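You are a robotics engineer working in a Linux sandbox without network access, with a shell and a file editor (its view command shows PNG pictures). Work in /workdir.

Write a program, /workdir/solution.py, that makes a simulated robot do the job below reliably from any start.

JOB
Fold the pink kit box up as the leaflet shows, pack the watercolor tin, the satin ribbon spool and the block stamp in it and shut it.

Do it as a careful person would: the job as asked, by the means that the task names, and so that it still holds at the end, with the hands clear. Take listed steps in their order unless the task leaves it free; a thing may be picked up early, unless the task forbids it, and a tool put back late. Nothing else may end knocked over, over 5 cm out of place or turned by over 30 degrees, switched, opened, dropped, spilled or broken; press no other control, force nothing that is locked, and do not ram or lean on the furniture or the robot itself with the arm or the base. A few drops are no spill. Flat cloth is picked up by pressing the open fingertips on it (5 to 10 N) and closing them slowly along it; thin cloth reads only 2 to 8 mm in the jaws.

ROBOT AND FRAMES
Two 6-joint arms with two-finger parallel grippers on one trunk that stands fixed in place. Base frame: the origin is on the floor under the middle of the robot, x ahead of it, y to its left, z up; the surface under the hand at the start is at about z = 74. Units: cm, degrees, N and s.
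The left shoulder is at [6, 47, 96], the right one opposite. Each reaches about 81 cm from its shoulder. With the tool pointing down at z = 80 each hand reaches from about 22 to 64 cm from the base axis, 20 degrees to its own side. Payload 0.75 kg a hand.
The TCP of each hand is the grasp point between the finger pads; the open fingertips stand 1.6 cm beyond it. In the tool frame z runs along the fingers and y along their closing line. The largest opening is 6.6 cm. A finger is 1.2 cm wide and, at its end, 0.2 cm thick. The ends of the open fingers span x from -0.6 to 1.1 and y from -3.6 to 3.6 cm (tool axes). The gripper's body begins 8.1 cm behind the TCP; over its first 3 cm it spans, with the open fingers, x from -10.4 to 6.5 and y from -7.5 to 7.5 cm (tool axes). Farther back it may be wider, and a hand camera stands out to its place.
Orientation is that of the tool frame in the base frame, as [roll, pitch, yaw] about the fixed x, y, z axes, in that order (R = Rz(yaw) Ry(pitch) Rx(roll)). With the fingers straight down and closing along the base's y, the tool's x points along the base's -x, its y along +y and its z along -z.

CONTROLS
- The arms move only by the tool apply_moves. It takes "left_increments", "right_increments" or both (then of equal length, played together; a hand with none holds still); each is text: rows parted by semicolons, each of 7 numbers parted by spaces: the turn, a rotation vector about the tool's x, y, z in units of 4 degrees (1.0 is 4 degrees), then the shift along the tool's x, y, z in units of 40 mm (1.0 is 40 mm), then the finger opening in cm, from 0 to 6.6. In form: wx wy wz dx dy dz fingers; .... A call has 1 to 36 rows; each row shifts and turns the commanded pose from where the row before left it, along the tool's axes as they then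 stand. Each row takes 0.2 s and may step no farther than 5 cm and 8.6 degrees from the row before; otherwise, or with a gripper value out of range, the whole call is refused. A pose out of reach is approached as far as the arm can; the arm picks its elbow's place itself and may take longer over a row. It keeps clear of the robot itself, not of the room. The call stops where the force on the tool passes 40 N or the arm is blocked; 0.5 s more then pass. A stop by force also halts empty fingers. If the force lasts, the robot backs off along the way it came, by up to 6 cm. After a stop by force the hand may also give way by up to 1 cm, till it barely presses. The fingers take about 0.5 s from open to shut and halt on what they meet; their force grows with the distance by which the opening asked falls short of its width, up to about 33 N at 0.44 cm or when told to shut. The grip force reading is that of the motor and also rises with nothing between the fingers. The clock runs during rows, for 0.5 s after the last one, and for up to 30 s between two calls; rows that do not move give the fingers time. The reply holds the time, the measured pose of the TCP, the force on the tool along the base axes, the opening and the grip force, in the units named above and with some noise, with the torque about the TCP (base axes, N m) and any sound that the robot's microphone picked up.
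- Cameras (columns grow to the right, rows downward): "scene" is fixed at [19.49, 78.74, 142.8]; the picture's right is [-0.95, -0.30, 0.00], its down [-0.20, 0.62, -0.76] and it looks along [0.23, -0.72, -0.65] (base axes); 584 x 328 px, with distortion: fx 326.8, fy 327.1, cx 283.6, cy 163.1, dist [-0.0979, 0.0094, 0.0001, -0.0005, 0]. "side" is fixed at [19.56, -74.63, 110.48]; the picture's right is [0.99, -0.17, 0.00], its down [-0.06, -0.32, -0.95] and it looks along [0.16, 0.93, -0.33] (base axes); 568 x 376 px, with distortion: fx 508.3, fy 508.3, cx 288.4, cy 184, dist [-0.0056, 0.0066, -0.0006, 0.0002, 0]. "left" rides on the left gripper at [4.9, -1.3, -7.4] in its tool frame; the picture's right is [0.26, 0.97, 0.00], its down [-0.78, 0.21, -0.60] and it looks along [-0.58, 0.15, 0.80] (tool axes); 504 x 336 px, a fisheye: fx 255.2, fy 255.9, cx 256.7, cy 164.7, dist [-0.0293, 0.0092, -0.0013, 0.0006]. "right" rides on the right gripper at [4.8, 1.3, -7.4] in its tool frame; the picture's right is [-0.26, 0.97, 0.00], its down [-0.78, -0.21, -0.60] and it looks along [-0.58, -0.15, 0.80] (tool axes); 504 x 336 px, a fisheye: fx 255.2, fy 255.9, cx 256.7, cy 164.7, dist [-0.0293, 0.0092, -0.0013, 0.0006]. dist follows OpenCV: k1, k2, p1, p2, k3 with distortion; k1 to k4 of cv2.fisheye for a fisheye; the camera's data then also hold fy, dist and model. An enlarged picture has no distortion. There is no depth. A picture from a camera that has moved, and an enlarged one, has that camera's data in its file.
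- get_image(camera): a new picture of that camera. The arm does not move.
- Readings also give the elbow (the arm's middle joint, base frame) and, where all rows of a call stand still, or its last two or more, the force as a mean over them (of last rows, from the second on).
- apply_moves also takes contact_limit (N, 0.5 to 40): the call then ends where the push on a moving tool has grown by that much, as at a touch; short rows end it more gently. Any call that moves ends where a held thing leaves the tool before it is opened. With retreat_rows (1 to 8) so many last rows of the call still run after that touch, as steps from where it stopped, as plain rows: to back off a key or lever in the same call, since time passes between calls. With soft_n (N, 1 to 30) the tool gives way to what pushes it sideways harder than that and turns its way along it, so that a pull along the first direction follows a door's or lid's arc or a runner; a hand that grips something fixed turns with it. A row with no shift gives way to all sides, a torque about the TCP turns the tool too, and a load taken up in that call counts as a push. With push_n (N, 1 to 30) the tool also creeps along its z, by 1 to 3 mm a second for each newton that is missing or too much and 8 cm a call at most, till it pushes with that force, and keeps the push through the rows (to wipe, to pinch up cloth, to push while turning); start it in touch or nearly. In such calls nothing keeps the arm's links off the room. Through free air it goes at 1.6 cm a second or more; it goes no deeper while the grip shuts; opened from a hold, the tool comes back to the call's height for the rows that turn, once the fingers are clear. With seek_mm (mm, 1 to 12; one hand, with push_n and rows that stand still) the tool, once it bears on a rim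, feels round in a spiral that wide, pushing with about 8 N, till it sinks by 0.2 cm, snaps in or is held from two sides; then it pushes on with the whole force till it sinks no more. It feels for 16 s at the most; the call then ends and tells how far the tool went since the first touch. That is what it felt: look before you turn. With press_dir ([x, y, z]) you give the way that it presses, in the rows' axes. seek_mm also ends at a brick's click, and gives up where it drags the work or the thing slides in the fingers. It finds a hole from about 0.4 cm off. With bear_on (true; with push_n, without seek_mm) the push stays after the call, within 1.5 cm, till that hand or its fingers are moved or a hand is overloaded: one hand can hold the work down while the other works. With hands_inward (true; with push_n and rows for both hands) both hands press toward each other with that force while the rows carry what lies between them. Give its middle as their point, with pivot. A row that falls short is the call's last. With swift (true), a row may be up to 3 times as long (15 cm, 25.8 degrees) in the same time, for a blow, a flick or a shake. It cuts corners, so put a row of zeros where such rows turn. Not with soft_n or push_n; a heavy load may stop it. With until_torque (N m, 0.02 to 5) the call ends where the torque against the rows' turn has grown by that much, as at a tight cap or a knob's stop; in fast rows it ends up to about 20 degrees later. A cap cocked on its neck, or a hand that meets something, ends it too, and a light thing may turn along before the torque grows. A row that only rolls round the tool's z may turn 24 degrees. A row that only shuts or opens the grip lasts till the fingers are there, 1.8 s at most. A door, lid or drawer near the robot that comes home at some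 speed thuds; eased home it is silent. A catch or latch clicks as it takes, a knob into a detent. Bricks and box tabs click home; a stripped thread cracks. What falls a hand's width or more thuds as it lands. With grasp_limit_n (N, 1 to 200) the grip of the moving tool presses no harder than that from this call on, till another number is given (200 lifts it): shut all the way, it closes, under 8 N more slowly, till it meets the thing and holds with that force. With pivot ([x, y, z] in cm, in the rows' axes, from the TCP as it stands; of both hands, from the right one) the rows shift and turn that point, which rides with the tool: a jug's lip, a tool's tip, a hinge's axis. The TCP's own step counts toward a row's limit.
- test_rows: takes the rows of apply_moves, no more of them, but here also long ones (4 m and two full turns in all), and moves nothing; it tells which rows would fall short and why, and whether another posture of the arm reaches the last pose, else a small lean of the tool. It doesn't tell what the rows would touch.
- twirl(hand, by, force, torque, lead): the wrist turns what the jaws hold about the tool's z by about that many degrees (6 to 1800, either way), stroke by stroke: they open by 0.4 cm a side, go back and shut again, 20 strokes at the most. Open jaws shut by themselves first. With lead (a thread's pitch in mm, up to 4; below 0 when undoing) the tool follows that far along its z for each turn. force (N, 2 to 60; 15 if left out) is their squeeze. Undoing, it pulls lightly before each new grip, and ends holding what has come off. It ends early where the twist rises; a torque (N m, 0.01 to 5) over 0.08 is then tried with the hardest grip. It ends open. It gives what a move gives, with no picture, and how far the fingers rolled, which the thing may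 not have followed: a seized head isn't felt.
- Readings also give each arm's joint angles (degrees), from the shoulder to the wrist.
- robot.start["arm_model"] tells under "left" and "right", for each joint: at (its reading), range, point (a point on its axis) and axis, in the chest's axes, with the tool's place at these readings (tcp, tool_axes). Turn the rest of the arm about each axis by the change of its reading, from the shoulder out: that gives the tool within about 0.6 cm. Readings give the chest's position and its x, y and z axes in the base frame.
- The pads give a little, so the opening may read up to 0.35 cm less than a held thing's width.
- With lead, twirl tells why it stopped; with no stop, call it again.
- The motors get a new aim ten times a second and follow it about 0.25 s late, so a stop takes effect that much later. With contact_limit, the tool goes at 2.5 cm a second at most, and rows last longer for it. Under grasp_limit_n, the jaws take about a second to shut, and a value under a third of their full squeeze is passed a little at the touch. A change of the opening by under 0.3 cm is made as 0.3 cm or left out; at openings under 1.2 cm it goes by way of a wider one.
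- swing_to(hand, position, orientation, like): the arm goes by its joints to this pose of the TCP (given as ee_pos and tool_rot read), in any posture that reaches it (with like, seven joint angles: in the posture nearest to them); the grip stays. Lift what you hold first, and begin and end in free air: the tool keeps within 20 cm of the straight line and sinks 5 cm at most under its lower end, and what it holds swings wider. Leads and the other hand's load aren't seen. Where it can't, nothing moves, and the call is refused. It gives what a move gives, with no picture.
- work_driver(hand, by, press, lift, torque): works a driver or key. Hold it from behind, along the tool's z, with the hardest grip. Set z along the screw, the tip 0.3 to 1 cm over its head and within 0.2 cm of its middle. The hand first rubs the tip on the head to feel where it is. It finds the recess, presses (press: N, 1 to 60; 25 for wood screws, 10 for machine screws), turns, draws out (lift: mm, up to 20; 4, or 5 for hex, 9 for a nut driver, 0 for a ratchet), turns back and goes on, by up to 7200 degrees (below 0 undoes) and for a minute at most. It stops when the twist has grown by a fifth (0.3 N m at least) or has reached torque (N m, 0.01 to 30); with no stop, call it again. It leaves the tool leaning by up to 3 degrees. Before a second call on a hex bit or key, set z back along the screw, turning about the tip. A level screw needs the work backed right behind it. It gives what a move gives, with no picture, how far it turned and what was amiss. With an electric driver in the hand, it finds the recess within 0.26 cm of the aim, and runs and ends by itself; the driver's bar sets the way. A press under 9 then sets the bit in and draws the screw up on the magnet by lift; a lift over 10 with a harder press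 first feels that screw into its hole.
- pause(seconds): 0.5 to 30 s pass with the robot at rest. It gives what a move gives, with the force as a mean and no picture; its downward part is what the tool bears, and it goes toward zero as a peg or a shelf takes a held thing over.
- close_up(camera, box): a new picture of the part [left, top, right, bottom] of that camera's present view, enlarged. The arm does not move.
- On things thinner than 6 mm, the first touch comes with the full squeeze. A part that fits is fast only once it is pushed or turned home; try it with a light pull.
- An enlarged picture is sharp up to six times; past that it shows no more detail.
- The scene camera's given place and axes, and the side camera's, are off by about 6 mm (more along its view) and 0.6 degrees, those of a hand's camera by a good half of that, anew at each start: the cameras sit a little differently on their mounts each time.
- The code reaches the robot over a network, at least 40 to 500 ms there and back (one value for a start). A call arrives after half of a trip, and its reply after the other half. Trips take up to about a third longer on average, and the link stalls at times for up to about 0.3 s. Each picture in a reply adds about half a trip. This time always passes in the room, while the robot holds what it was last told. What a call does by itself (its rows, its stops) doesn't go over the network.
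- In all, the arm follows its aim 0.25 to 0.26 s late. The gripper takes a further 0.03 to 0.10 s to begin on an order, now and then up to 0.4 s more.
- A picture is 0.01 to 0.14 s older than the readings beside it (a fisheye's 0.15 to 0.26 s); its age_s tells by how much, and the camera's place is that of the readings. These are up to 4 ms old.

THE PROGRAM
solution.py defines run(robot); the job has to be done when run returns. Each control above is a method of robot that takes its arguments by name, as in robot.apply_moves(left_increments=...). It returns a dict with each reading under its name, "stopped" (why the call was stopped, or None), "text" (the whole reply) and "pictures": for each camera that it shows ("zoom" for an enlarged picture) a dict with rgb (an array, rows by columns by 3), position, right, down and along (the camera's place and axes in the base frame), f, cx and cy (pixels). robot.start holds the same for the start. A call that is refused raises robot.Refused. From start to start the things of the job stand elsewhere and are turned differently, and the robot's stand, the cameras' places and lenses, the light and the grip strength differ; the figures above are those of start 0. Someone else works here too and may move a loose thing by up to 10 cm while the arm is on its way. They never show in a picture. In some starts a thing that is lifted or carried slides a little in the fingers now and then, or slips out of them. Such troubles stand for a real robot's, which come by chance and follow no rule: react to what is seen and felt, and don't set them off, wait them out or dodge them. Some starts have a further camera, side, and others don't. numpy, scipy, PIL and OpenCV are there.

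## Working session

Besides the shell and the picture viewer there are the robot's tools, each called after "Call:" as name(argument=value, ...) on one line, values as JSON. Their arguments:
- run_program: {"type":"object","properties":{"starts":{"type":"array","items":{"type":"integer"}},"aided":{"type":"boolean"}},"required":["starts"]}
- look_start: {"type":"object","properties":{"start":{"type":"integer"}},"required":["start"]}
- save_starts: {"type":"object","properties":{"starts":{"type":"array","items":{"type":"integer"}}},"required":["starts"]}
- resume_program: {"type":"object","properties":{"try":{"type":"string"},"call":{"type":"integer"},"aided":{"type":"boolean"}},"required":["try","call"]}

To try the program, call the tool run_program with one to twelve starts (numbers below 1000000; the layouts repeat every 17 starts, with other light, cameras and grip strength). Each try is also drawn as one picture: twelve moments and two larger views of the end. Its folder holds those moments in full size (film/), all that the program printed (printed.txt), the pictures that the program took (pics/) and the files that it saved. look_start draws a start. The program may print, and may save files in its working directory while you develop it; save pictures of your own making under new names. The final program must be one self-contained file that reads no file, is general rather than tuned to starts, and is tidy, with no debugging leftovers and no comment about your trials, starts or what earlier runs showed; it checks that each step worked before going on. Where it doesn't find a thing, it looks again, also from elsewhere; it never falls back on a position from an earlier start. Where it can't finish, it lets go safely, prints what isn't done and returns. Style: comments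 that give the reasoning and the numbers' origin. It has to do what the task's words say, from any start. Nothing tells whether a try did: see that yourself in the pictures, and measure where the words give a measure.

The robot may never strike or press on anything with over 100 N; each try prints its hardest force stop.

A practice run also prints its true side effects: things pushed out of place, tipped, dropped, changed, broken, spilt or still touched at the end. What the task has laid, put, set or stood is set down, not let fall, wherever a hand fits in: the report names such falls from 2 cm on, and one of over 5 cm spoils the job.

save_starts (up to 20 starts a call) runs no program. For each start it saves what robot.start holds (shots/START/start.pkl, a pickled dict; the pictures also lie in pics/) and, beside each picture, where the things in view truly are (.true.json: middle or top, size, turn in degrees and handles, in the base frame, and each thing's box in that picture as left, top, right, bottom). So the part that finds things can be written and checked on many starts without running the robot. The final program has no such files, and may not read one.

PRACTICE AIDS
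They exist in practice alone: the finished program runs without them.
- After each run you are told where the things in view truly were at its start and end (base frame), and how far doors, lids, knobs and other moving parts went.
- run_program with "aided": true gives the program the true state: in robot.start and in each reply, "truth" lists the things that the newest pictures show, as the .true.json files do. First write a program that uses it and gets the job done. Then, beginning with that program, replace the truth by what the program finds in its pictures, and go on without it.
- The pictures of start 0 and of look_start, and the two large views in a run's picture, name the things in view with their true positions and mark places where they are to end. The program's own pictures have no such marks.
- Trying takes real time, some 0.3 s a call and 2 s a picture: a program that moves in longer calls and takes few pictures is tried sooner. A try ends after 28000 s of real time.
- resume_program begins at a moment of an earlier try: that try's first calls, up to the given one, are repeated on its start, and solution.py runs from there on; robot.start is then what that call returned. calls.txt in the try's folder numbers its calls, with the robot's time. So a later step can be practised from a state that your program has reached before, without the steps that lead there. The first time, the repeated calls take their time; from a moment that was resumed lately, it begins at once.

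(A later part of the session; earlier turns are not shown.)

```bash
cd /workdir && cat src/a_base.py src/b_model.py src/c_arm.py
```

```text
import numpy as np
import cv2
from scipy.spatial.transform import Rotation
from scipy.optimize import least_squares
from scipy.ndimage import map_coordinates


# ---------------------------------------------------------------- geometry (cm, degrees)

def vec(*x):
    return np.array(x, float)


def unit(v):
    v = np.asarray(v, float)
    return v / max(np.linalg.norm(v), 1e-12)


def rot(axis, deg):
    return cv2.Rodrigues(unit(axis) * np.radians(deg))[0]


def rotvec(R):
    return np.degrees(Rotation.from_matrix(R).as_rotvec())


def from_rotvec(w):
    return cv2.Rodrigues(np.radians(np.asarray(w, float)))[0]


def frame(R=None, p=(0, 0, 0)):
    T = np.eye(4)
    if R is not None:
        T[:3, :3] = R
    T[:3, 3] = p
    return T


def inv(T):
    return frame(T[:3, :3].T, -T[:3, :3].T @ T[:3, 3])


def apply(T, pts):
    return np.asarray(pts, float) @ T[:3, :3].T + T[:3, 3]


def turn_about(point, axis, deg):
    R = rot(axis, deg)
    return frame(R, np.asarray(point, float) - R @ point)


def twist(x):
    """Frame from a shift (x[:3]) and a rotation vector (x[3:6])."""
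    return frame(from_rotvec(x[3:6]), x[:3])


def untwist(T):
    return np.r_[T[:3, 3], rotvec(T[:3, :3])]


def blend(A, B, s):
    w = rotvec(A[:3, :3].T @ B[:3, :3])
    return frame(A[:3, :3] @ from_rotvec(w * s), A[:3, 3] + s * (B[:3, 3] - A[:3, 3]))


def gap_between(A, B):
    """Distance and angle between two poses."""
    return np.linalg.norm(A[:3, 3] - B[:3, 3]), np.linalg.norm(rotvec(A[:3, :3].T @ B[:3, :3]))


def shifted(T, d):
    return frame(T[:3, :3], T[:3, 3] + d)


def flat_pose(x, y, z, yaw):
    return frame(rot(Z, yaw), (x, y, z))


def yaw_of(T):
    return np.degrees(np.arctan2(T[1, 0], T[0, 0]))


def wrap(deg, period=360.0):
    return (deg + period / 2) % period - period / 2


X, Y, Z = np.eye(3)


# ---------------------------------------------------------------- cameras

class Picture:
    """A picture with its lens; pose takes camera axes (right, down, along) to the base frame."""

    def __init__(self, data):
        self.rgb = np.asarray(data["rgb"])
        self.h, self.w = self.rgb.shape[:2]
        u, _, vt = np.linalg.svd(np.array([data["right"], data["down"], data["along"]], float).T)
        self.pose = frame(u @ vt, data["position"])
        self.f = vec(data["f"], data.get("fy", data["f"]))
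        self.c = vec(data["cx"], data["cy"])
        self.fisheye = data.get("model") == "fisheye"
        self.dist = np.array(data["dist"], float) if data.get("dist") is not None else None

    def project(self, pts, pose=None):
        """Pixels of points; those behind the lens or past its valid field land far outside."""
        P = apply(inv(self.pose if pose is None else pose), pts)
        rho = np.maximum(np.hypot(P[..., 0], P[..., 1]), 1e-9)
        theta = np.arctan2(rho, P[..., 2])
        if self.fisheye:
            k, t2 = self.dist, theta ** 2
            xy = P[..., :2] * (theta * (1 + t2 * (k[0] + t2 * (k[1] + t2 * (k[2] + t2 * k[3])))) / rho)[..., None]
        else:
            xy = P[..., :2] / np.maximum(P[..., 2:], 1e-3)
            if self.dist is not None:
                xy = self._distort(np.clip(xy, -1.6, 1.6))
        return np.where((theta < 1.4)[..., None], xy * self.f + self.c, -1e4)

    def _distort(self, xy):
        k1, k2, p1, p2, k3 = self.dist
        x, y = xy[..., 0], xy[..., 1]
        r2 = x * x + y * y
        g = 1 + r2 * (k1 + r2 * (k2 + r2 * k3))
        return np.stack([x * g + 2 * p1 * x * y + p2 * (r2 + 2 * x * x),
                         y * g + p1 * (r2 + 2 * y * y) + 2 * p2 * x * y], -1)

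    def rays(self, px, pose=None):
        xy = (np.asarray(px, float) - self.c) / self.f
        if self.fisheye:
            rho = np.maximum(np.hypot(xy[..., 0], xy[..., 1]), 1e-9)
            k, theta = self.dist, rho.copy()
            for _ in range(8):
                t2 = theta ** 2
                theta = rho / (1 + t2 * (k[0] + t2 * (k[1] + t2 * (k[2] + t2 * k[3]))))
            d = np.concatenate([xy * (np.sin(theta) / rho)[..., None], np.cos(theta)[..., None]], -1)
        else:
            und = xy.copy()
            if self.dist is not None:
                for _ in range(12):
                    und += xy - self._distort(und)
            d = np.concatenate([und, np.ones_like(und[..., :1])], -1)
            d /= np.linalg.norm(d, axis=-1, keepdims=True)
        return d @ (self.pose if pose is None else pose)[:3, :3].T

    def on_plane(self, px, z):
        d, o = self.rays(px), self.pose[:3, 3]
        return o + d * ((z - o[2]) / np.minimum(d[..., 2], -1e-3))[..., None]

    def inside(self, px, margin=2):
        return ((px[..., 0] >= margin) & (px[..., 0] <= self.w - 1 - margin) &
                (px[..., 1] >= margin) & (px[..., 1] <= self.h - 1 - margin))

    def plan(self, T, lo, hi, step):
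        """The picture laid on the xy plane of frame T (rows: y, columns: x), and where it is valid."""
        gx, gy = np.meshgrid(np.arange(lo[0], hi[0], step), np.arange(lo[1], hi[1], step))
        px = self.project(apply(T, np.stack([gx, gy, 0 * gx], -1))).astype(np.float32)
        return cv2.remap(self.rgb, px[..., 0], px[..., 1], cv2.INTER_LINEAR), self.inside(px, 1)


# ---------------------------------------------------------------- arm kinematics

class Chain:
    """The six working joints of an arm (the model's third joint is fixed), in the base frame."""
    USED = [0, 1, 3, 4, 5, 6]

    def __init__(self, start, side):
        m = start["arm_model"][side]
        chest = frame(np.array(start["chest axes"], float).T, start["chest position"])
        self.q0 = np.array(m["at"], float)[self.USED]
        self.lo, self.hi = np.array(m["range"], float)[self.USED].T
        self.points = apply(chest, np.array(m["point"], float)[self.USED])
        self.axes = np.array([unit(chest[:3, :3] @ m["axis"][i]) for i in self.USED])
        u, _, vt = np.linalg.svd(np.array(m["tool_axes"], float).T)
        self.tool0 = chest @ frame(u @ vt, m["tcp"])

    def links(self, q):
        """Tool pose, and each joint's point and axis."""
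        T, points, axes = np.eye(4), [], []
        for p, a, d in zip(self.points, self.axes, np.asarray(q) - self.q0):
            points.append(apply(T, p))
            axes.append(T[:3, :3] @ a)
            T = T @ turn_about(p, a, d)
        return T @ self.tool0, np.array(points), np.array(axes)

    def fk(self, q):
        return self.links(q)[0]

    def jacobian(self, q):
        """Tool pose and its change (cm, degrees; base axes) for a degree of each joint."""
        T, points, axes = self.links(q)
        return T, np.vstack([np.radians(np.cross(axes, T[:3, 3] - points)).T, axes.T])

    def ik(self, goal, q, steps=30):
        """Joints nearest to q that reach goal, and the remaining miss (cm; a degree counts 0.2)."""
        q = np.array(q, float)
        weight = vec(1, 1, 1, 0.2, 0.2, 0.2)
        for _ in range(steps):
            T, J = self.jacobian(q)
            e = weight * np.r_[goal[:3, 3] - T[:3, 3], rotvec(goal[:3, :3] @ T[:3, :3].T)]
            if np.linalg.norm(e) < 2e-3:
                break
            J = J * weight[:, None]
            dq = np.linalg.solve(J.T @ J + 1e-5 * np.eye(6), J.T @ e)
            q = np.clip(q + dq / max(1.0, np.abs(dq).max() / 20), self.lo, self.hi)
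        return q, np.linalg.norm(e)


# ---------------------------------------------------------------- the kit box
# Box frame: origin in the middle of the floor panel, in the board's middle plane; x (u) across
# the blank, y (v) toward the lid, z up. Sizes are those of the die-cut, measured on the flat blank.

HALF = 0.14                    # half the board's thickness
SIDE_U, WALL_V, EAR_V, HEIGHT = 8.65, 7.65, 7.33, 6.3
LID_U, LID_LEN, ROLL = 8.22, 14.3, 0.67


class Panel:
    """Outline in the flat blank, starting with the two ends of the hinge; cut lists the free edges."""

    def __init__(self, parent, hinge, axis, outline, creases=()):
        self.parent, self.hinge, self.axis = parent, vec(*hinge, 0), np.asarray(axis, float)
        self.outline = np.array(outline, float)
        self.cut = [i for i in range(1, len(outline)) if i not in creases]


def make_panels():
    def mirrored(half):
        return [(-half[0][0], half[0][1])] + half + [(-u, v) for u, v in half[:0:-1]]

    top = WALL_V + HEIGHT
    p = {"floor": Panel(None, (0, 0), Z, mirrored([(SIDE_U, -WALL_V), (SIDE_U, WALL_V)]), (1, 2, 3))}
    for s, n in ((-1, "L"), (1, "R")):
        p["side" + n] = Panel("floor", (s * SIDE_U, 0), -s * Y, [
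            (s * SIDE_U, -EAR_V), (s * SIDE_U, EAR_V), (s * 14.88, EAR_V), (s * 14.88, -EAR_V)], (1, 3))
        for e, m in ((-1, "front"), (1, "back")):
            p[m + "ear" + n] = Panel("side" + n, (s * 11.8, e * EAR_V), e * X, [(s * u, e * v) for u, v in [
                (8.92, EAR_V), (14.72, EAR_V), (14.72, 11.3), (13.72, 13.22), (8.92, 13.22)]])
    p["front"] = Panel("floor", (0, -WALL_V), -X, mirrored([(8.72, -WALL_V), (8.72, -top)]), (2,))
    p["rim"] = Panel("front", (0, -top), -X, mirrored([(8.35, -top), (8.35, -top - ROLL)]), (2,))
    p["inner"] = Panel("rim", (0, -top - ROLL), -X, mirrored([
        (8.35, -top - ROLL), (8.1, -20.6), (6.5, -20.6), (6.3, -20.87), (3.2, -20.87), (3.0, -20.6)]))
    p["back"] = Panel("floor", (0, WALL_V), X, mirrored([(8.62, WALL_V), (8.62, top)]), (2,))
    p["lid"] = Panel("back", (0, top), X, mirrored([(LID_U, top), (LID_U, top + LID_LEN)]), (1, 2, 3))
    for s, n in ((-1, "L"), (1, "R")):
        p["wing" + n] = Panel("lid", (s * LID_U, 21), -s * Y, [(s * u, v) for u, v in [
            (LID_U, 14.63), (LID_U, 27.55), (13.65, 25.5), (13.65, 20.7), (12.6, 18.8), (11.4, 17.0),
            (10.25, 15.6), (9.1, 14.8)]])
    p["flap"] = Panel("lid", (0, top + LID_LEN), X, mirrored([(7.7, top + LID_LEN), (6.57, 33.7)]))
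    return p


PANELS = make_panels()
HINGES = [n for n in PANELS if n != "floor"]


def panel_frames(angles):
    """For each panel the frame that takes flat-blank points to the box frame."""
    frames = {"floor": np.eye(4)}
    for n in HINGES:
        p = PANELS[n]
        frames[n] = frames[p.parent] @ turn_about(p.hinge, p.axis, angles[n])
    return frames


def in_polygon(poly, pts):
    x, y = pts[:, 0, None], pts[:, 1, None]
    a, b = poly, np.roll(poly, -1, 0)
    crossing = (a[:, 1] > y) != (b[:, 1] > y)
    at = a[:, 0] + (y - a[:, 1]) * (b[:, 0] - a[:, 0]) / np.where(b[:, 1] == a[:, 1], 1e-9, b[:, 1] - a[:, 1])
    return (crossing & (x < at)).sum(1) % 2 == 1


def first_panel(frames, origin, dirs):
    """Distance along each ray (box frame) to the first panel, and that panel's index (-1: none)."""
    best, which = np.full(len(dirs), np.inf), np.full(len(dirs), -1)
    for i, (n, p) in enumerate(PANELS.items()):
        back = inv(frames[n])
        o, d = apply(back, origin), dirs @ back[:3, :3].T
        t = (np.sign(o[2]) * HALF - o[2]) / np.where(np.abs(d[:, 2]) < 1e-6, 1e-6, d[:, 2])
        hit = (t > 0) & (t < best) & in_polygon(p.outline, o[:2] + d[:, :2] * t[:, None])
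        best[hit], which[hit] = t[hit], i
    return best, which


def edge_samples(spacing=0.5):
    """Points along all edges: panel index, flat position, outward normal, and whether it is a cut."""
    out = []
    for i, p in enumerate(PANELS.values()):
        poly = p.outline
        turn = np.sign(np.sum(poly[:, 0] * np.roll(poly[:, 1], -1) - poly[:, 1] * np.roll(poly[:, 0], -1)))
        for k in range(len(poly)):
            a, b = poly[k], poly[(k + 1) % len(poly)]
            count = int(np.linalg.norm(b - a) / spacing)
            t = unit(b - a)
            out += [(i, *(a + (b - a) * (j + 0.5) / count), turn * t[1], -turn * t[0], k in p.cut)
                    for j in range(count)]
    a = np.array(out, float)
    zero = np.zeros((len(a), 1))
    return a[:, 0].astype(int), np.hstack([a[:, 1:3], zero]), np.hstack([a[:, 3:5], zero]), a[:, 5] > 0


EDGE_PANEL, EDGE_POINT, EDGE_NORMAL, EDGE_CUT = edge_samples()


def place(frames, panel, pts):
    """Flat-blank points of the given panels in the box frame."""
    T = np.array([frames[n] for n in PANELS])[panel]
    return np.einsum("nij,nj->ni", T[:, :3, :3], pts) + T[:, :3, 3]


def pinkness(rgb):
    """Magenta against green: about 0 for wood, grey and black, and linear in a blur's mix."""
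    c = rgb.astype(np.float32)
    return (c[..., 0] + c[..., 2]) / 2 - c[..., 1]


# ---------------------------------------------------------------- one arm: where it is, how to aim it

DOWN = np.diag([-1.0, 1.0, -1.0])      # fingers down, closing along the base's y
TIP = vec(0.33, 0, 1.6)                # middle of the fingers' end edge, in the tool frame
OPEN = 6.6
STIFFNESS = vec(0.85, 4.0, 4.0, 1.3, 0.7, 0.18)      # N m for a degree that a joint trails its command


class Trouble(Exception):
    """The job cannot go on."""


def gravity_torque(tool, points, axes):
    """N m on each joint, from rough link masses (kg); the filters scale it to the real arm."""
    masses = [(1, 0.8, 0.3 * points[1] + 0.7 * points[2]), (2, 0.32, (points[2] + points[3]) / 2),
              (3, 0.41, (points[3] + points[4]) / 2), (4, 0.12, (points[4] + points[5]) / 2),
              (5, 0.6, apply(tool, (-1.5, 0, -11)))]
    lever = np.zeros((6, 3))
    for link, m, p in masses:
        lever[:link + 1] += m * (p - points[:link + 1])
    return -0.0981 * (axes[:, 0] * lever[:, 1] - axes[:, 1] * lever[:, 0])


def carried(r):
    """Takes a shift and turn about a point to the shift and turn of the point r away from it."""
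    K = np.eye(6)
    K[:3, 3:] = np.radians(np.cross(np.eye(3), r)).T
    return K


def nudged(T, e):
    """T shifted by e[:3] and turned by e[3:] about its own origin, in base axes."""
    return frame(from_rotvec(e[3:6]) @ T[:3, :3], T[:3, 3] + e[:3])


class Arm:
    """Two linear models stand between a wish and a command, both learnt while working.

    The true hand differs from its reading by offsets of the tool, the foot and the joints and by
    flex under weight (`offsets`, kept by the Tracker). The reading trails the command by each
    joint's friction, by sag and by what is unknown of the first command (`lag`, kept here).
    """
    OFFSET_SD = np.r_[0.4, 0.4, 0.4, 0.7, 0.7, 3.0, 0.4, 0.4, 0.4, 0.4, 0.4, 0.4,
                      0.8, 0.8, 0.8, 2.0, 2.0, 0.1, 0.2, 0.8, 0.8, 0.5]

    def __init__(self, start, side):
        self.side, self.chain = side, Chain(start, side)
        self.offsets = np.zeros(len(self.OFFSET_SD))
        self.mount = np.eye(4)          # error of the camera's seat, in the tool frame
        self.q = self.chain.q0
        self.update(start)
        self.gap = OPEN
        self.friction = np.zeros(6)     # the side of its dead band that each joint is on, -1 to 1
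        # Dead bands (degrees), first command's error, sag (degrees per N m), local bias.
        self.lag = np.r_[0.07, 0.9, 0.5, 0.28, 0.27, 0.24, 0, 0, 0.8, 0, 0, 0, 0.16, 0.08, 0.8, 0.8, 0, np.zeros(6)]
        self.lag_cov = np.diag(np.r_[0.04, 0.15, 0.15, 0.08, 0.08, 0.06, 0.2, 0.2, 0.4, 0.8, 0.8, 0.3,
                                     0.05, 0.1, 0.6, 0.6, 1.0, [0.1] * 6] ** 2)
        self.cmd, self.q_cmd, self.q_wish = self.read.copy(), self.q.copy(), self.q.copy()
        self.anchor = self.read[:3, 3].copy()
        self.wish = self.true()
        self.touching = False
        self.load = np.zeros(6)         # what the tool is asked to exert: N and N cm about the TCP
        self.lead = np.zeros(6)         # the joints' lead that exerts it

    def update(self, reply):
        s = self.side
        self.read = frame(Rotation.from_euler("xyz", reply[s + "_tool_rot"], degrees=True).as_matrix(),
                          reply[s + "_ee_pos"])
        self.q = self.chain.ik(self.read, np.array(reply[s + "_joint angles"])[Chain.USED], 3)[0]
        self.opening = reply[s + "_finger_gap"]
        self.force = np.array(reply[s + "_force"], float)

    def offset_basis(self, q):
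        T, J = self.chain.jacobian(q)
        g = gravity_torque(*self.chain.links(q))
        return np.hstack([np.kron(np.eye(2), T[:3, :3]), carried(T[:3, 3] - self.chain.points[1]),
                          J[:, :5], (J * g)[:, 1:]])

    def true(self):
        """Where the tool truly is."""
        return nudged(self.read, self.offset_basis(self.q) @ self.offsets)

    def solve(self, pose, q):
        """Joint readings at which the tool truly has this pose, and the miss."""
        for _ in range(2):
            e = self.offset_basis(q) @ self.offsets
            q, miss = self.chain.ik(frame(from_rotvec(-e[3:]) @ pose[:3, :3], pose[:3, 3] - e[:3]), q)
        return q, miss

    def lag_basis(self, q, friction):
        T, J = self.chain.jacobian(q)
        g = gravity_torque(*self.chain.links(q))
        soft_inverse = np.linalg.solve(J.T @ J + 2e-3 * np.eye(6), J.T)
        return np.hstack([-np.diag(friction), soft_inverse @ carried(T[:3, 3] - self.anchor),
                          np.diag(g)[:, 1:], np.eye(6)])

    def row(self, pose, gap, load):
        """The row that brings the tool truly to pose; commands lead by the lag and by the load."""
        q, miss = self.solve(pose, self.q_wish)
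        if miss > 0.3:
            raise Trouble("the %s hand cannot reach %s" % (self.side, np.round(pose[:3, 3], 1)))
        step = q - self.q_wish
        lead = self.chain.jacobian(q)[1].T @ (load * vec(1, 1, 1, *[np.pi / 180] * 3)) * 0.573 / STIFFNESS
        self.friction = np.clip(self.friction + (step + 0.2 * (lead - self.lead)) / 0.12, -1, 1)
        self.load, self.lead = load, lead
        self.lag_cov[17:, 17:] += np.eye(6) * 0.0012 * np.abs(step).max()
        self.q_cmd = q + lead - self.lag_basis(q, self.friction) @ self.lag
        new = self.chain.fk(self.q_cmd)
        x = untwist(inv(self.cmd) @ new)
        x /= max(1.0, np.linalg.norm(x[:3]) / 4.9, np.linalg.norm(x[3:]) / 8.5)
        self.cmd, self.q_wish, self.wish, self.gap = self.cmd @ twist(x), q, pose, gap
        return " ".join("%.5f" % v for v in (*x[3:] / 4, *x[:3] / 4, gap))

    def learn_lag(self):
        """After a move through free air, the lag that was left tells the model's terms."""
        H = self.lag_basis(self.q, self.friction)
        noise = np.diag(0.07 ** 2 + ((1 - np.abs(self.friction)) * self.lag[:6]) ** 2)
        K = self.lag_cov @ H.T @ np.linalg.inv(H @ self.lag_cov @ H.T + noise)
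        self.lag = self.lag + K @ (self.q - self.q_cmd - H @ self.lag)
        self.lag_cov = self.lag_cov - K @ H @ self.lag_cov

    def forget_command(self):
        """After a stop the robot goes on from about where the tool is."""
        self.cmd, self.q_cmd, self.q_wish = self.read.copy(), self.q.copy(), self.q.copy()
        self.anchor, self.wish = self.read[:3, 3].copy(), self.true()
        self.load, self.lead = np.zeros(6), np.zeros(6)
        self.lag_cov[6:12, :] = self.lag_cov[:, 6:12] = 0
        self.lag_cov[6:12, 6:12] = np.diag([1, 1, 1, 4, 4, 4.0])
```

```bash
cd /workdir && cat src/d_track.py src/e_bot.py
```

```text
# ---------------------------------------------------------------- finding the box in pictures

TABLE_Z = 74.0


def sample(image, px):
    return map_coordinates(image, [px[..., 1], px[..., 0]], order=1, mode="nearest")


def peak(values, offsets):
    """For each row the offset and height of its highest inner value, refined by a parabola."""
    k, i = values[:, 1:-1].argmax(1) + 1, np.arange(len(values))
    a, b, c = values[i, k - 1], values[i, k], values[i, k + 1]
    fine = np.clip(0.5 * (a - c) / np.minimum(a - 2 * b + c, -1e-6), -1, 1)
    return offsets[k] + fine * (offsets[1] - offsets[0]), b


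def image_normals(project, pts, along, outward):
    px = project(pts)
    t, o = project(pts + 0.03 * along) - px, project(pts + 0.03 * outward) - px
    n = np.stack([t[:, 1], -t[:, 0]], 1)
    n /= np.maximum(np.linalg.norm(n, axis=1, keepdims=True), 1e-9)
    return px, n * np.where((n * o).sum(1) < 0, -1, 1)[:, None]


def seat_camera(arm, pic):
    """The camera's error on its mount, from the outline of the open fingers; None if unclear."""
    pts, along, out = [], [], []
    for s in (-1, 1):
        # The fingers' outline as this camera sees it: outer edge, end edge, inner edge (tool frame).
        for a, b, o, n in (((0.87, 3.71, 1.3), (1.33, 4.62, -0.9), Z, 10), ((0.62, 3.307, 1.6), (0.04, 3.307, 1.6), Z, 6),
                           ((-0.29, 3.35, 1.2), (-1.58, 3.7, -2.4), -Y, 12)):
            a, b = vec(*a) * (1, s, 1), vec(*b) * (1, s, 1)
            pts += list(np.linspace(a, b, n))
            along += [unit(b - a)] * n
            out += [o * (1, s, 1)] * n
    pts, along, out = map(np.array, (pts, along, out))
    grey = cv2.GaussianBlur(pic.rgb.astype(np.float32).mean(2), (0, 0), 0.7)
    seat = inv(arm.read) @ pic.pose
    x = np.zeros(6)
    for reach in (30, 25, 15, 8, 4, 3):
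        px, n = image_normals(lambda p: pic.project(p, nudged(seat, x)), pts, along, out)
        s = np.arange(-reach - 1, reach + 1.01, 0.5)
        prof = sample(grey, px[:, None] + n[:, None] * s[:, None])
        d, step = peak(prof[:, 4:] - prof[:, :-4], s[2:-2])
        ok, c = step > 15, max(reach / 2, 1.5)

        def residuals(x):
            e = (((pic.project(pts, nudged(seat, x)) - px) * n).sum(1) - d)[ok] / 0.5
            return np.r_[np.sign(e) * c * np.sqrt(np.log1p((e / c) ** 2)), x / vec(.35, .35, .35, .3, .3, .3)]
        x = least_squares(residuals, x).x
    good = np.sum(np.abs(residuals(x)[:-6]) < 1)
    return nudged(seat, x) @ inv(seat) if good > 0.75 * len(pts) else None


def ancestors(name):
    return [] if name == "floor" else ancestors(PANELS[name].parent) + [name]


MOVED_BY = np.array([[h in ancestors(n) for h in HINGES] for n in PANELS], float)


def box_frame(b):
    return frame(from_rotvec((b[3], b[4], 0)) @ rot(Z, b[5]), b[:3])


class Tracker:
    """One Kalman filter over the arms' offsets, the fixed cameras' errors, the box and its folds."""

    def __init__(self, arms):
        self.arms = arms
        parts = [("left", Arm.OFFSET_SD), ("right", Arm.OFFSET_SD), ("scene", [0.7] * 3 + [0.5] * 3),
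                 ("side", [0.7] * 3 + [0.5] * 3), ("box", [2, 2, 0.03, 0.02, 0.02, 4]), ("folds", [0.1] * len(HINGES))]
        self.at, n = {}, 0
        for name, sd in parts:
            self.at[name] = slice(n, n + len(sd))
            n += len(sd)
        self.x = np.zeros(n)
        self.cov = np.diag(np.concatenate([sd for _, sd in parts]) ** 2)

    @property
    def box(self):
        return box_frame(self.x[self.at["box"]])

    @property
    def angles(self):
        return dict(zip(HINGES, self.x[self.at["folds"]]))

    def reset(self, i, value, sd):
        self.cov[i, :] = self.cov[:, i] = 0
        self.x[i], self.cov[i, i] = value, sd ** 2

    def expect_fold(self, name, angle, sd):
        self.reset(self.at["folds"].start + HINGES.index(name), angle, sd)

    def loosen_box(self, cm, deg):
        i = self.at["box"].start + np.array([0, 1, 5])
        self.cov[i, i] += vec(cm, cm, deg) ** 2

    def camera(self, name, pic):
        """A picture's true pose, how it changes with the state, and what no model explains (sd)."""
        H = np.zeros((6, len(self.x)))
        if name in self.arms:
            arm = self.arms[name]
            tool = arm.true()
            pose = tool @ arm.mount @ inv(arm.read) @ pic.pose
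            H[:, self.at[name]] = carried(pose[:3, 3] - tool[:3, 3]) @ arm.offset_basis(arm.q)
            return pose, H, [0.05] * 3 + [0.12] * 3
        H[:, self.at[name]] = np.eye(6)
        return nudged(pic.pose, self.x[self.at[name]]), H, [0.01] * 6

    def observe(self, name, pic, rounds=7):
        """Fits the model's edges to a picture; returns the share of those in view that were met."""
        pose0, H, sd = self.camera(name, pic)
        rest = np.eye(len(self.x))[self.at["box"].start:]
        H = np.vstack([H, rest])
        S = H @ self.cov @ H.T + np.diag(np.r_[sd, np.zeros(len(rest))] ** 2)
        z0 = np.r_[np.zeros(6), rest @ self.x]
        z, Si, C = z0.copy(), np.linalg.inv(S), S
        pink = cv2.GaussianBlur(pinkness(pic.rgb), (0, 0), 0.7)
        for k in range(rounds):
            J, d, w, share = match_edges(pic, pink, nudged(pose0, z[:6]), z[6:12], z[12:], S * 0.3 ** k + C * 0.1)
            step = np.zeros(len(z))
            for _ in range(4):
                scale = 1 + np.einsum("ij,jk,ik->i", J, S * 0.3 ** k * 0.15, J) * w
                rw = w / (1 + (d - J @ step) ** 2 * w / (2 * scale)) * 0.25
                C = np.linalg.inv(Si + (J.T * rw) @ J)
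                step = C @ ((J.T * rw) @ d - Si @ (z - z0))
            z += step
        if share > 0.5:
            K = self.cov @ H.T @ Si
            self.x += K @ (z - z0)
            self.cov -= K @ (S - C) @ K.T
            for side, arm in self.arms.items():
                arm.offsets = self.x[self.at[side]].copy()
        return share, len(d)


def match_edges(pic, pink, pose, box, folds, cov):
    B, frames = box_frame(box), panel_frames(dict(zip(HINGES, folds)))
    eye = apply(inv(B), pose[:3, 3])
    face = np.array([np.sign(apply(inv(frames[n]), eye)[2]) for n in PANELS])
    panel = EDGE_PANEL[EDGE_CUT]
    flat, out = EDGE_POINT[EDGE_CUT] + np.outer(face[panel] * HALF, Z), EDGE_NORMAL[EDGE_CUT]
    px, n = image_normals(lambda p: pic.project(apply(B, place(frames, panel, p)), pose), flat, np.cross(out, Z), out)
    W = apply(B, place(frames, panel, flat))
    g = np.stack([((pic.project(W + 0.02 * a, pose) - px) * n).sum(1) / 0.02 for a in np.eye(3)], 1)

    def turned(point):
        return np.radians(np.cross(W - point, g))
    folds_J = [turned(apply(B @ frames[h], PANELS[h].hinge)) @ ((B @ frames[h])[:3, :3] @ PANELS[h].axis) for h in HINGES]
    J = np.hstack([-g, -turned(pose[:3, 3]), g, turned(B[:3, 3]), np.array(folds_J).T * MOVED_BY[panel]])
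    reach = np.clip(2.5 * np.sqrt(np.einsum("ij,jk,ik->i", J, cov, J)) + 2.5, 0, 45)

    def under(d):
        return first_panel(frames, eye, pic.rays(px + n * np.reshape(d, (-1, 1)), inv(B) @ pose))[1]
    ok = pic.inside(px, 3) & (under(-2) == panel) & (under(2) < 0) & (under(np.minimum(reach, 8)) < 0)
    s = np.arange(-47, 47.01, 0.5)
    q = px[ok, None] + n[ok, None] * s[:, None]
    prof, dark = sample(pink, q), sample(pic.rgb.max(2).astype(np.float32), q)
    level = np.percentile(pink[pink > 8], 60) if (pink > 8).any() else 30
    drop = (prof[:, :-4] - prof[:, 4:]) * (np.abs(s[2:-2]) <= reach[ok, None])
    d, step = peak(drop * (1 - 0.5 * (s[2:-2] / reach[ok, None]) ** 2), s[2:-2])
    found = step > 0.2 * level
    hidden = dark[:, len(s) // 2 - 6] < 0.45 * np.median(pic.rgb.max(2)[pink > 0.7 * level])
    found &= ~hidden
    w = 1 / (0.4 ** 2 + (0.03 * np.linalg.norm(g[ok], axis=1)) ** 2)
    share = np.sum(found & (d ** 2 * w < 6)) / max(np.sum(~hidden), 10)
    return J[ok][found], d[found], w[found], share


# ---------------------------------------------------------------- moving and looking

def lean_and_twist(R):
    """An orientation as a lean of the fingers from straight down (rotation vector) after a twist."""
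    axis = np.cross(-Z, R[:, 2])
    lean = unit(axis) * np.degrees(np.arctan2(np.linalg.norm(axis), -R[2, 2]))
    return np.r_[lean, yaw_of(from_rotvec(-lean) @ R @ DOWN.T)]


class Path:
    """Rows for one hand, 0.2 s apart: true poses, openings, and the load that the tool exerts."""

    def __init__(self, arm):
        self.arm, self.rows = arm, []
        self.pose, self.gap, self.load = arm.wish, arm.gap, arm.load

    def to(self, pose, speed=14.0, spin=35.0, push=None, at=TIP, gap=None, rows=1):
        """The tool's point `at` goes straight (cm/s, degrees/s), and ends pushing with `push` (N)."""
        a, b = (np.r_[apply(T, at), lean_and_twist(T[:3, :3])] for T in (self.pose, pose))
        n = max(int(max(np.linalg.norm((b - a)[:3]) / speed, np.linalg.norm((b - a)[3:]) / spin) / 0.2) + 1, rows)
        load = np.zeros(6) if push is None else np.r_[push, np.cross(pose[:3, :3] @ at, push)]
        gap = self.gap if gap is None else gap
        for s in np.arange(1, n + 1) / n:
            x = a + s * (b - a)         # never through a twist of 180 degrees, where the wrist ends
            T = frame(from_rotvec(x[3:6]) @ rot(Z, x[6]) @ DOWN, x[:3]) @ frame(p=-at)
            self.rows.append((T, self.gap + s * (gap - self.gap), self.load + s * (load - self.load)))
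        self.pose, self.gap, self.load = pose, gap, load
        return self

    def through(self, poses, speed=4.0, spin=30.0):
        for pose in poses:
            self.to(pose, speed, spin)
        return self

    def over(self, pose, height, gap=None):
        """Up to that height of the fingertips, across, and down to pose."""
        def raised(T):
            return shifted(T, max(TABLE_Z + height - apply(T, TIP)[2], 0) * Z)
        return self.to(raised(self.pose)).to(raised(pose), gap=gap).to(pose, 10)

    def by(self, shift, speed=10.0):
        return self.to(shifted(self.pose, shift), speed)

    def grip(self, gap, rows=0):
        self.gap = gap
        return self.wait(rows)

    def wait(self, rows):
        self.rows += [(self.pose, self.gap, self.load)] * rows
        return self


def hand(point, z, y, finger=0.0):
    """Tool pose with the fingers along z, closing as nearly along y as can be, and their end at point.

    finger is the place along the closing line of the fingertip that is meant (0: their middle).
    The end edge is 0.96 cm long; when it slants, it is its lower corner that has the point's height.
    """
    z = unit(z)
    y = unit(y - z * np.dot(y, z))
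    R = np.column_stack([np.cross(y, z), y, z])
    return frame(R, point - R @ (TIP + finger * Y) + 0.48 * abs(R[2, 0]) * Z)


def leaning(deg, toward):
    """The fingers' direction when the hand leans from the upright toward that level direction."""
    return -np.cos(np.radians(deg)) * Z - np.sin(np.radians(deg)) * unit(toward)


def cis(deg):
    return np.cos(np.radians(deg)), np.sin(np.radians(deg))


class Bot:
    def __init__(self, robot):
        self.robot = robot
        self.arms = {side: Arm(robot.start, side) for side in ("left", "right")}
        self.left, self.right = self.arms["left"], self.arms["right"]
        self.track = Tracker(self.arms)
        self.first = {name: Picture(data) for name, data in robot.start["pictures"].items()}

    def call(self, name, **arguments):
        reply = getattr(self.robot, name)(**arguments)
        if "left_ee_pos" in reply:
            for arm in self.arms.values():
                arm.update(reply)
        return reply

    def play(self, *paths, free=True, **options):
        """Runs the paths together. free: the hands end in free air, so that their lag can be learnt."""
        count = max(len(p.rows) for p in paths)
        for p in paths:
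            p.wait(count - len(p.rows))
            if not p.arm.touching:
                p.arm.q_wish = p.arm.q
        calls = -(-count // 36)
        for part in np.array_split(np.arange(count), calls):
            rows = {p.arm.side + "_increments": ";".join(p.arm.row(*p.rows[i]) for i in part) for p in paths}
            reply = self.call("apply_moves", **rows, **options)
            if reply["stopped"]:
                for p in paths:
                    p.arm.forget_command()
                raise Trouble("a move was stopped: " + str(reply["stopped"]))
        for p in paths:
            p.arm.touching = not free
            if free:
                p.arm.learn_lag()
        return reply

    def settle(self, arm, pose=None, within=0.08, tries=4):
        """Small moves through free air until the fingertips are where they are wished."""
        pose = arm.wish if pose is None else pose
        for _ in range(tries):
            if np.linalg.norm(apply(arm.true(), TIP) - apply(pose, TIP)) < within:
                break
            self.play(Path(arm).to(pose).wait(1))

    def picture(self, name, box=None):
        if box is None:
            return Picture(self.call("get_image", camera=name)["pictures"][name])
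        return Picture(self.call("close_up", camera=name, box=[float(v) for v in box])["pictures"]["zoom"])

    def zoom(self, name, points):
        """An enlarged picture of a fixed camera that holds these points."""
        full = self.first[name]
        px = full.project(points)
        lo = np.clip(px.min(0) - 4, 0, (full.w - 20, full.h - 20))
        return self.picture(name, [*lo, *np.clip(px.max(0) + 4, lo + 19, (full.w, full.h))])

    def look(self, name):
        return self.track.observe(name, self.picture(name))
```

```bash
cd /workdir && cat src/f_fold.py dev/y1.py dev/hook.py go.sh build.sh m.sh
```

```text
# ---------------------------------------------------------------- folding

REACH = {"side": 6.23, "wing": 5.43, "flap": 5.45, "inner": 5.98}       # from hinge to free edge
SHOULDER_WAY = {"left": Y, "right": -Y}


def kind(name):
    return name.rstrip("LR")


def set_after(fold):
    """The angle that a crease keeps after it has been held at this one for some seconds."""
    return 0.6 * (fold - 4)


class Folder(Bot):
    def at(self, point, z, y, finger=0.0):
        """hand(), with the point and the directions in the box frame."""
        return self.track.box @ hand(vec(*point), z, y, finger)

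    def along(self, direction):
        return self.track.box[:3, :3] @ direction

    def hinge_of(self, name, shift):
        """A point on a hinge whose parent lies flat, and the way out from it (box frame)."""
        p = PANELS[name]
        return p.hinge + shift * np.abs(p.axis), np.cross(Z, p.axis)

    def hold(self, arm, spot, lean, force=15.0):
        """Shut fingertips press the board on the table."""
        pose = self.at((*spot, HALF), leaning(lean, SHOULDER_WAY[arm.side]), -self.closing(arm))
        self.play(Path(arm).over(shifted(pose, 2 * Z), 9, gap=0).to(shifted(pose, 0.3 * Z), 4).wait(1))
        self.play(Path(arm).to(pose, 1.5).to(pose, push=-force * Z, rows=3).wait(1), free=False)

    def closing(self, arm):
        """The closing line across the box that has the hand's camera look toward its middle."""
        return X if arm.side == "left" else -X

    def let_go(self, arm, height=10.0):
        p = Path(arm).to(arm.wish, rows=2)
        self.play(p.by(max(TABLE_Z + height - apply(p.pose, TIP)[2], 0) * Z))

    def slide(self, goal, spots, lean=25.0, force=9.0):
        """Fingertips press on the blank at these spots (by side) and draw it over the table to goal."""
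        start = self.track.box
        steps = int(max(*gap_between(start, goal)) / 3) + 1
        local = {side: hand(vec(*spot, HALF), leaning(lean, SHOULDER_WAY[side]), self.closing(self.arms[side]))
                 for side, spot in spots.items()}

        def pose(side, s, up=0.0):
            T = local[side]
            tip = apply(blend(start, goal, s) @ T, TIP) + up * Z
            return frame(T[:3, :3], tip - T[:3, :3] @ TIP)
        self.play(*[Path(self.arms[k]).over(pose(k, 0, 2), 9, gap=0).to(pose(k, 0, 0.3), 4).wait(1) for k in spots])
        paths = [Path(self.arms[k]).to(pose(k, 0), 1.5).to(pose(k, 0), push=-force * Z, rows=3) for k in spots]
        for s in np.linspace(0, 1, 3 * steps + 1)[1:]:
            for p in paths:
                p.to(pose(p.arm.side, s), 100, push=-force * Z)
        self.play(*[p.wait(2).to(p.pose, rows=2).by(8 * Z) for p in paths])
        b = self.track.at["box"].start
        self.track.x[[b, b + 1, b + 5]] = *goal[:2, 3], yaw_of(goal)
        self.track.loosen_box(1.0, 3.0)

    def pinch_up(self, arm, name, shift, lean, y, roll=42.0):
        """Lifts a flat panel: one fingertip stands in the crease, the other grips the free edge,
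        and the hand rolls about the crease."""
        hinge, out = self.hinge_of(name, shift)
        s, length, press = np.sign(np.dot(y, out)), REACH[kind(name)], 15.0
        held = length - 0.28

        def pose(angle, gap, up=0.0):
            T = hand(hinge - 0.5 * (OPEN - length - 0.27) * out + HALF * Z, lean, y, -s * gap / 2)
            return shifted(self.track.box @ turn_about(hinge + HALF * Z, PANELS[name].axis, angle - 2.6) @ T, up * Z)
        self.play(Path(arm).over(pose(0, OPEN, 2), 9, gap=OPEN).to(pose(0, OPEN, 0.6), 4).wait(1))
        self.look(arm.side)
        self.settle(arm, pose(0, OPEN, 0.5), tries=3)
        both = TIP - s * Y
        p = Path(arm).to(pose(0, OPEN), 1.5).to(pose(0, OPEN), push=-press * Z, at=both, rows=3).wait(1)
        p.grip(length - 0.63).to(pose(0, held), push=-press * Z, at=both, rows=3).wait(2)
        for angle in np.linspace(0, roll, 9)[1:]:
            p.to(pose(angle, held), push=-press * Z, at=TIP - s * held / 2 * Y)
        self.play(p.wait(12), free=False)
        gripped = arm.opening > length - 0.55
        self.note("pinch", name, arm.opening)
        self.play(Path(arm).grip(OPEN).to(pose(roll, OPEN), rows=3).wait(1).to(pose(roll, OPEN, 3)).to(pose(0, OPEN, 5)))
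        return gripped

    def fold_over(self, arm, name, shift, lean, y, fold):
        """The outer finger takes a raised panel by its edge and carries it round to the angle fold."""
        hinge, out = self.hinge_of(name, shift)
        s, length, bite = np.sign(np.dot(y, out)), REACH[kind(name)], 1.4
        start = self.track.angles[name]

        def pose(angle, clear=0.0):
            c, n = cis(angle)
            r = length if angle < 90 else length - bite
            height = max(length * n - bite, -0.05) if angle < 90 else r * n - HALF * c
            return self.at(hinge + (r * c + HALF * n + clear) * out + height * Z, lean, y, s * OPEN / 2)
        p = Path(arm).over(pose(start, 0.7), 9, gap=OPEN)
        for angle in np.linspace(start, fold, int((fold - start) / 7) + 2):
            c, n = cis(angle)
            push = -4 * out if angle < 55 else 1.5 * (c * Z - n * out)
            p.to(pose(angle), 5, push=self.along(push), at=TIP + s * OPEN / 2 * Y)
        self.play(p.wait(20), free=False)
        self.note("over", name)
        rest = set_after(fold)
        self.play(Path(arm).through([pose(a) for a in np.linspace(fold, rest - 14, 8)], 8).by(4 * Z))
        self.track.expect_fold(name, rest, 4)

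    def fold_ear(self, arm, name, fold=153.0):
        """One finger sweeps the ear round; then the other, outside the side wall, squeezes against it."""
        s, e = (1 if name.endswith("R") else -1), (1 if name.startswith("back") else -1)
        y, lean, height, radius = self.closing(arm), leaning(25, e * Y), 2.3, 4.3
        sweeper = -s * np.sign(y[0])
        tilt = np.tan(np.radians(90 - self.track.angles["side" + name[-1]]))

        def pose(angle, gap, out=0.0):
            c, n = cis(angle)
            corner = vec(s * (SIDE_U + out - radius * n + HALF * c), e * (EAR_V + radius * c + HALF * n + 0.45), height)
            return self.at(corner, lean, y, sweeper * gap / 2)
        start = self.track.angles[name]
        p = Path(arm).over(pose(min(start, 0), 0, 6 * tilt + 2.6), 9, gap=0)
        for angle, gap in ((20, 0), (40, 2), (55, 4.5), (70, OPEN), (85, OPEN), (100, OPEN), (115, OPEN)):
            p.to(pose(angle, gap, height * tilt), 5, gap=gap)
        arc = [(a, 0.3 + radius * cis(a)[1] + slack) for a, slack in ((125, 2.2), (135, 1.2), (145, 0.4), (fold, 0))]
        for angle, gap in arc:
            p.to(pose(angle, gap), 3, gap=gap, rows=2)
        self.play(p.wait(20), free=False)
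        self.note("ear", name, arm.opening)
        p = Path(arm)
        for angle, gap in arc[-2::-1] + [(110, OPEN), (95, OPEN), (75, OPEN)]:
            p.to(pose(angle, gap, height * tilt * (angle < 120)), 6, gap=gap)
        self.play(p.by(6.5 * Z))
        self.track.expect_fold(name, set_after(fold), 4)

    def raise_front(self, arm, top=70.0):
        """The lower finger hooks under the inner wall; all three creases give, the lowest the most."""
        lean, bent = leaning(35, -Y), self.track.angles["inner"]

        def pose(front):
            frames = panel_frames(dict(self.track.angles, front=front, rim=0.47 * front, inner=bent + 0.38 * front))
            tip = apply(frames["inner"], (0, -19.0, -HALF))
            edge = apply(frames["inner"], (0, -20.6, -HALF))
            tip[2] = max(min(tip[2], edge[2] - 2.2), -0.05) if front < 35 else tip[2]
            tip[1] = min(tip[1], edge[1] + 0.7 * (edge[2] - tip[2])) if front < 35 else tip[1]
            return self.at(tip, lean, Y, -OPEN / 2)
        p = Path(arm).over(shifted(pose(0), self.along(-2.5 * Y)), 9, gap=OPEN)
        self.play(p.through([pose(f) for f in np.linspace(0, top, 15)], 7).wait(20), free=False)
        self.note("raised", "front")
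        self.play(Path(arm).through([pose(f) for f in np.linspace(top, 35, 6)], 8).by(self.along(-4 * Y)))

    def roll_in(self, arm):
        """One fingertip holds the front wall up while the other rolls the inner wall down over the ears."""
        def pose(lean, gap, height, back=0.0):
            return self.at((0, -WALL_V - HALF - back, height), leaning(lean, -Y), Y, -gap / 2)
        p = Path(arm).to(pose(35, 5.5, 4.3, 12), gap=5.5).to(pose(35, 5.5, 4.3), 4)
        self.play(p, free=False)
        self.note("fork", "front")
        p = Path(arm)
        for lean, gap, height in ((26, 5.2, 4.3), (17, 4.9, 4.3), (8, 4.6, 4.2), (0, 4.3, 4.0), (0, 4.0, 3.2), (0, 3.2, 2.4)):
            p.to(pose(lean, gap, height), 3, 20, gap=gap)
        self.play(p, free=False)
        self.note("down", "front")
        p = Path(arm)
        for gap, height in ((2.4, 2.0), (1.6, 1.8), (0.6, 1.8)):
            p.to(pose(0, max(gap, 0.95), height), 3, gap=gap, rows=2)
        self.play(p.wait(10), free=False)
        self.note("squeezed", "front", arm.opening)
        self.play(Path(arm).to(pose(0, 3, 1.8, 1), gap=3, rows=3).by(8 * Z))

    def note(self, *words):
        pass
CAM = 'side'
class Dev(Folder):
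    def note(self, *words):
        if 'DRY' in globals(): return
        pts = [[u, v, z] for u in (-13, 13) for v in (-16, 14) for z in (0, 10)]
        if words[1] in ('flap', 'wingL', 'wingR', 'lid', 'back'): pts = [[u, v, z] for u in (-14, 14) for v in (-9, 30) for z in (0, 18)]
        snap(self, 'scene', words[0], pts); print('  ', *words, tr())
def begin(robot, truth=None):
    b = Dev(robot)
    if 'DRY' in globals(): t = dict(centre=[39, 5], yaw=0)
    else: _truth(robot.start); t = TRUTH['pink kit box']
    b.track.x[b.track.at['box']] = [*t['centre'][:2], TABLE_Z + HALF, 0, 0, t['yaw']]
    if 'DRY' not in globals(): sync(b, False)
    for s, a in b.arms.items(): a.mount = seat_camera(a, b.first[s])
    for n in b.first: b.track.observe(n, b.first[n])
    return b
def calibrate(b):
    def H(p, z, y): return hand(vec(*p) + (39, 5, 74), vec(*z), vec(*y))
    L = [H((-4, 16, 16), (0, 0, -1), (0, 1, 0)), H((2, 14, 10), (0.3, -0.3, -1), (-1, 0.5, 0)), H((-6, 22, 12), (-0.3, 0.1, -1), (0, 1, 0)), H((-2, 14, 10), (0.1, -0.4, -1), (1, 0.1, 0))]
    R = [H((-6, -14, 16), (0, 0.2, -1), (0, 1, 0)), H((-4, -14, 10), (0, 0.3, -1), (1, 0.5, 0)), H((0, -12, 12), (0.3, 0.5, -1), (0, 1, 0)), H((-2, -12, 10), (0.1, 0.4, -1), (-1, 0.1, 0))]
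    for l, r in zip(L, R):
        b.play(Path(b.left).to(l).wait(1), Path(b.right).to(r).wait(1))
        print(b.look('left'), b.look('right'))
def park(b, arm, v=18, z=14):
    s = 1 if arm is b.left else -1
    b.play(Path(arm).over(b.at((-2, s * v, z), leaning(20, s * Y), b.closing(arm)), z))
def plan(b):
    L, R = b.left, b.right
    def drag():
        b.slide(flat_pose(39, 5, TABLE_Z + HALF, 0), {'left': (0, 11), 'right': (0, -11)}); sync(b); b.look('left'); b.look('right')
    def pinch(arm, name, shift, lean, y):
        print(b.pinch_up(arm, name, shift, lean, y)); b.track.expect_fold(name, 20, 4); sync(b); b.look(arm.side)
    def pinches():
        park(b, R, 20); pinch(L, 'sideR', 3, leaning(8, Y), X); pinch(L, 'sideL', 3, leaning(8, Y), X)
        park(b, L); pinch(R, 'inner', 0, leaning(8, -X), Y)
    def sides():
        b.hold(R, (0, -5.5), 27)
        for n in ('sideR', 'sideL'):
            sync(b); b.fold_over(L, n, 4, leaning(22, Y), X, 132)
        park(b, L); b.let_go(R); park(b, R); sync(b); b.look('left'); b.look('right')
    def ears():
        b.hold(L, (0, 5), 33)
        for n in ('frontearR', 'frontearL'):
            sync(b); b.fold_ear(R, n)
        sync(b); b.look('right')
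    def front():
        b.raise_front(R); b.track.expect_fold('front', 40, 5); b.track.expect_fold('rim', 18, 5); b.track.expect_fold('inner', 27, 5); sync(b)
    def roll():
        b.roll_in(R); sync(b)
    return [('cal', lambda: calibrate(b)), ('drag', drag), ('pinches', pinches), ('sides', sides), ('ears', ears), ('front', front), ('roll', roll)]
def run(robot):
    b = restore(Dev, robot, *FROM) if FROM else begin(robot)
    stages(b, plan(b), FROM and FROM[1], TO)


# ======== development harness ========
import pickle as _pk, os as _os, glob as _gl, time as _tm
np.set_printoptions(linewidth=200, suppress=True, precision=2)
TRUTH = {}
SHORT = {'left side': 'sideL', 'right side': 'sideR', 'left front ear': 'frontearL', 'right front ear': 'frontearR',
         'left back ear': 'backearL', 'right back ear': 'backearR', 'front wall': 'front', 'wall top': 'rim',
         'inner wall': 'inner', 'back wall': 'back', 'lid': 'lid', 'left lid wing': 'wingL', 'right lid wing': 'wingR', 'lid flap': 'flap'}
def _truth(reply):
    if reply.get('truth'):
        for t in TRUTH.values(): t['old'] = True
        for t in reply['truth']:
            n = t['name']; TRUTH[SHORT.get(n[13:], n) if n.startswith('pink kit box ') else n] = t
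def tr(*names):
    b = TRUTH.get('pink kit box')
    return ('box %s %s tilt %s ' % (b['centre'], b['yaw'], b['tilt']) if b else '') + ' '.join('%s=%s%s' % (n, TRUTH[n]['now'], '?' * ('old' in TRUTH[n])) for n in HINGES if n in TRUTH and (n in names or abs(TRUTH[n]['now']) > 0.6))
_call = Bot.call
def _dev_call(self, name, **kw):
    r = _call(self, name, **kw); _truth(r); self.ncall = getattr(self, 'ncall', 0) + 1
    self.time = r.get('time_s', getattr(self, 'time', 0))
    for line in r.get('text', '').split('\n'):
        if any(w in line for w in ('sound', 'click', 'thud', 'heard')): print('   [%d] %s' % (self.ncall, line))
    return r
Bot.call = _dev_call
def _dump(b):
    d = {k: v for k, v in b.__dict__.items() if k not in ('robot', 'arms', 'left', 'right', 'track', 'first')}
    arms = {s: {k: (v.__dict__ if k == 'chain' else v) for k, v in a.__dict__.items()} for s, a in b.arms.items()}
    return dict(bot=d, arms=arms, track={k: v for k, v in b.track.__dict__.items() if k != 'arms'}, first={k: v.__dict__ for k, v in b.first.items()}, truth=dict(TRUTH))
def _make(cls, d):
    o = cls.__new__(cls); o.__dict__.update(d); return o
def _load(cls, s, robot=None):
    b = _make(cls, s['bot']); b.robot = robot
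    b.arms = {k: _make(Arm, dict(v, chain=_make(Chain, v['chain']))) for k, v in s['arms'].items()}
    b.left, b.right = b.arms['left'], b.arms['right']
    b.track = _make(Tracker, dict(s['track'], arms=b.arms)); b.first = {k: _make(Picture, v) for k, v in s['first'].items()}
    TRUTH.update(s['truth'])
    return b
def mark(b, name):
    _pk.dump(_dump(b), open('st_%s.pkl' % name, 'wb')); print('MARK %s call %d t=%.1f' % (name, getattr(b, 'ncall', 0), getattr(b, 'time', 0)), tr())
def restore(cls, robot, run, name):
    b = _load(cls, _pk.load(open('/workdir/runs/%s/st_%s.pkl' % (run, name), 'rb')), robot); return b
def tip_in_box(b, arm, finger=0.0):
    return apply(inv(b.track.box) @ arm.true(), TIP + finger * Y)
def snap(b, name, label, pts=None):
    pts = [[u, v, z] for u in (-15, 15) for v in (-15, 15) for z in (0, 9)] if pts is None else pts
    pic = b.picture(name) if name in b.arms else b.zoom(name, apply(b.track.box, pts))
    keep(b, name, pic, label); return pic
def keep(b, name, pic, label):
    _os.makedirs('s', exist_ok=True); f = 's/%03d_%s_%s' % (getattr(b, 'ncall', 0), label, name)
    cv2.imwrite(f + '.png', pic.rgb[..., ::-1])
    d = _dump(b); d['first'] = {}
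    _pk.dump((name, pic.__dict__, d), open(f + '.pkl', 'wb'))
_restore0 = restore
def restore(cls, robot, run, name):
    b = _restore0(cls, robot, run, name)
    for a in b.arms.values():
        if not hasattr(a, 'load'): a.load, a.lead = np.zeros(6), np.zeros(6)
    return b

def sync(b, picture=True):
    """Box pose and folds from the truth."""
    if 'DRY' in globals(): return
    if picture: keep(b, 'scene', b.zoom('scene', apply(b.track.box, [[u, v, z] for u in (-16, 16) for v in (-21, 34) for z in (0, 9)])), 'sync')
    for n in HINGES:
        if n in TRUTH and 'old' not in TRUTH[n]: b.track.expect_fold(n, TRUTH[n]['now'], 0.3)
    t = TRUTH['pink kit box']; i = b.track.at['box'].start; yaw = t['yaw']
    for n in ('lid', 'inner', 'back'):
        if n in TRUTH and 'old' not in TRUTH[n]:
            d = np.array(TRUTH[n]['centre'][:2]) - t['centre'][:2]
            if np.linalg.norm(d) > 10:
                y2 = wrap(np.degrees(np.arctan2(d[1], d[0])) - 90, 180); yaw = np.clip(y2, yaw - 0.5, yaw + 0.5); break
    for k, v, sd in ((0, t['centre'][0], 0.05), (1, t['centre'][1], 0.05), (5, yaw, 0.3)): b.track.reset(i + k, v, sd)
def stages(b, steps, first=None, last=None):
    names = [n for n, _ in steps]
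    for n, f in steps[(names.index(first) + 1 if first else 0):(names.index(last) + 1 if last else None)]:
        f(); mark(b, n)
#!/bin/bash
# go.sh devfile [run mark|- -] [to]: builds a staged experiment and dry-runs it
cd /workdir
if [ "$2" = "-" ] || [ -z "$2" ]; then F=None; else F="('$2', '$3')"; fi
if [ -z "$4" ]; then T=None; else T="'$4'"; fi
echo "FROM = $F; TO = $T" > dev/cfg.py; ./build.sh dev/cfg.py $1 && python3 dev/dry.py ${START:-7}
[ "$F" != None ] && grep "MARK $3 " runs/$2/printed.txt | cut -c1-40; true
#!/bin/bash
# usage: build.sh [dev files...]   (no arguments: the final program)
cd /workdir; if [ $# -gt 0 ]; then cat src/*.py dev/hook.py "$@" > solution.py; else cat src/*.py > solution.py; fi
python3 -m py_compile solution.py && rm -rf __pycache__
#!/bin/bash
# montage of the newest run's snaps: m.sh [cols] [width] [pattern]
cd /workdir; R=${RUN:-$(ls -d runs/* | tail -1)}; rm -f pics/m.png; F=$(ls $R/s/*.png 2>/dev/null | grep -E "${3:-.}"); [ -z "$F" ] && { echo none; exit; }; python3 dev/mont.py pics/m.png ${1:-3} ${2:-500} $F
```

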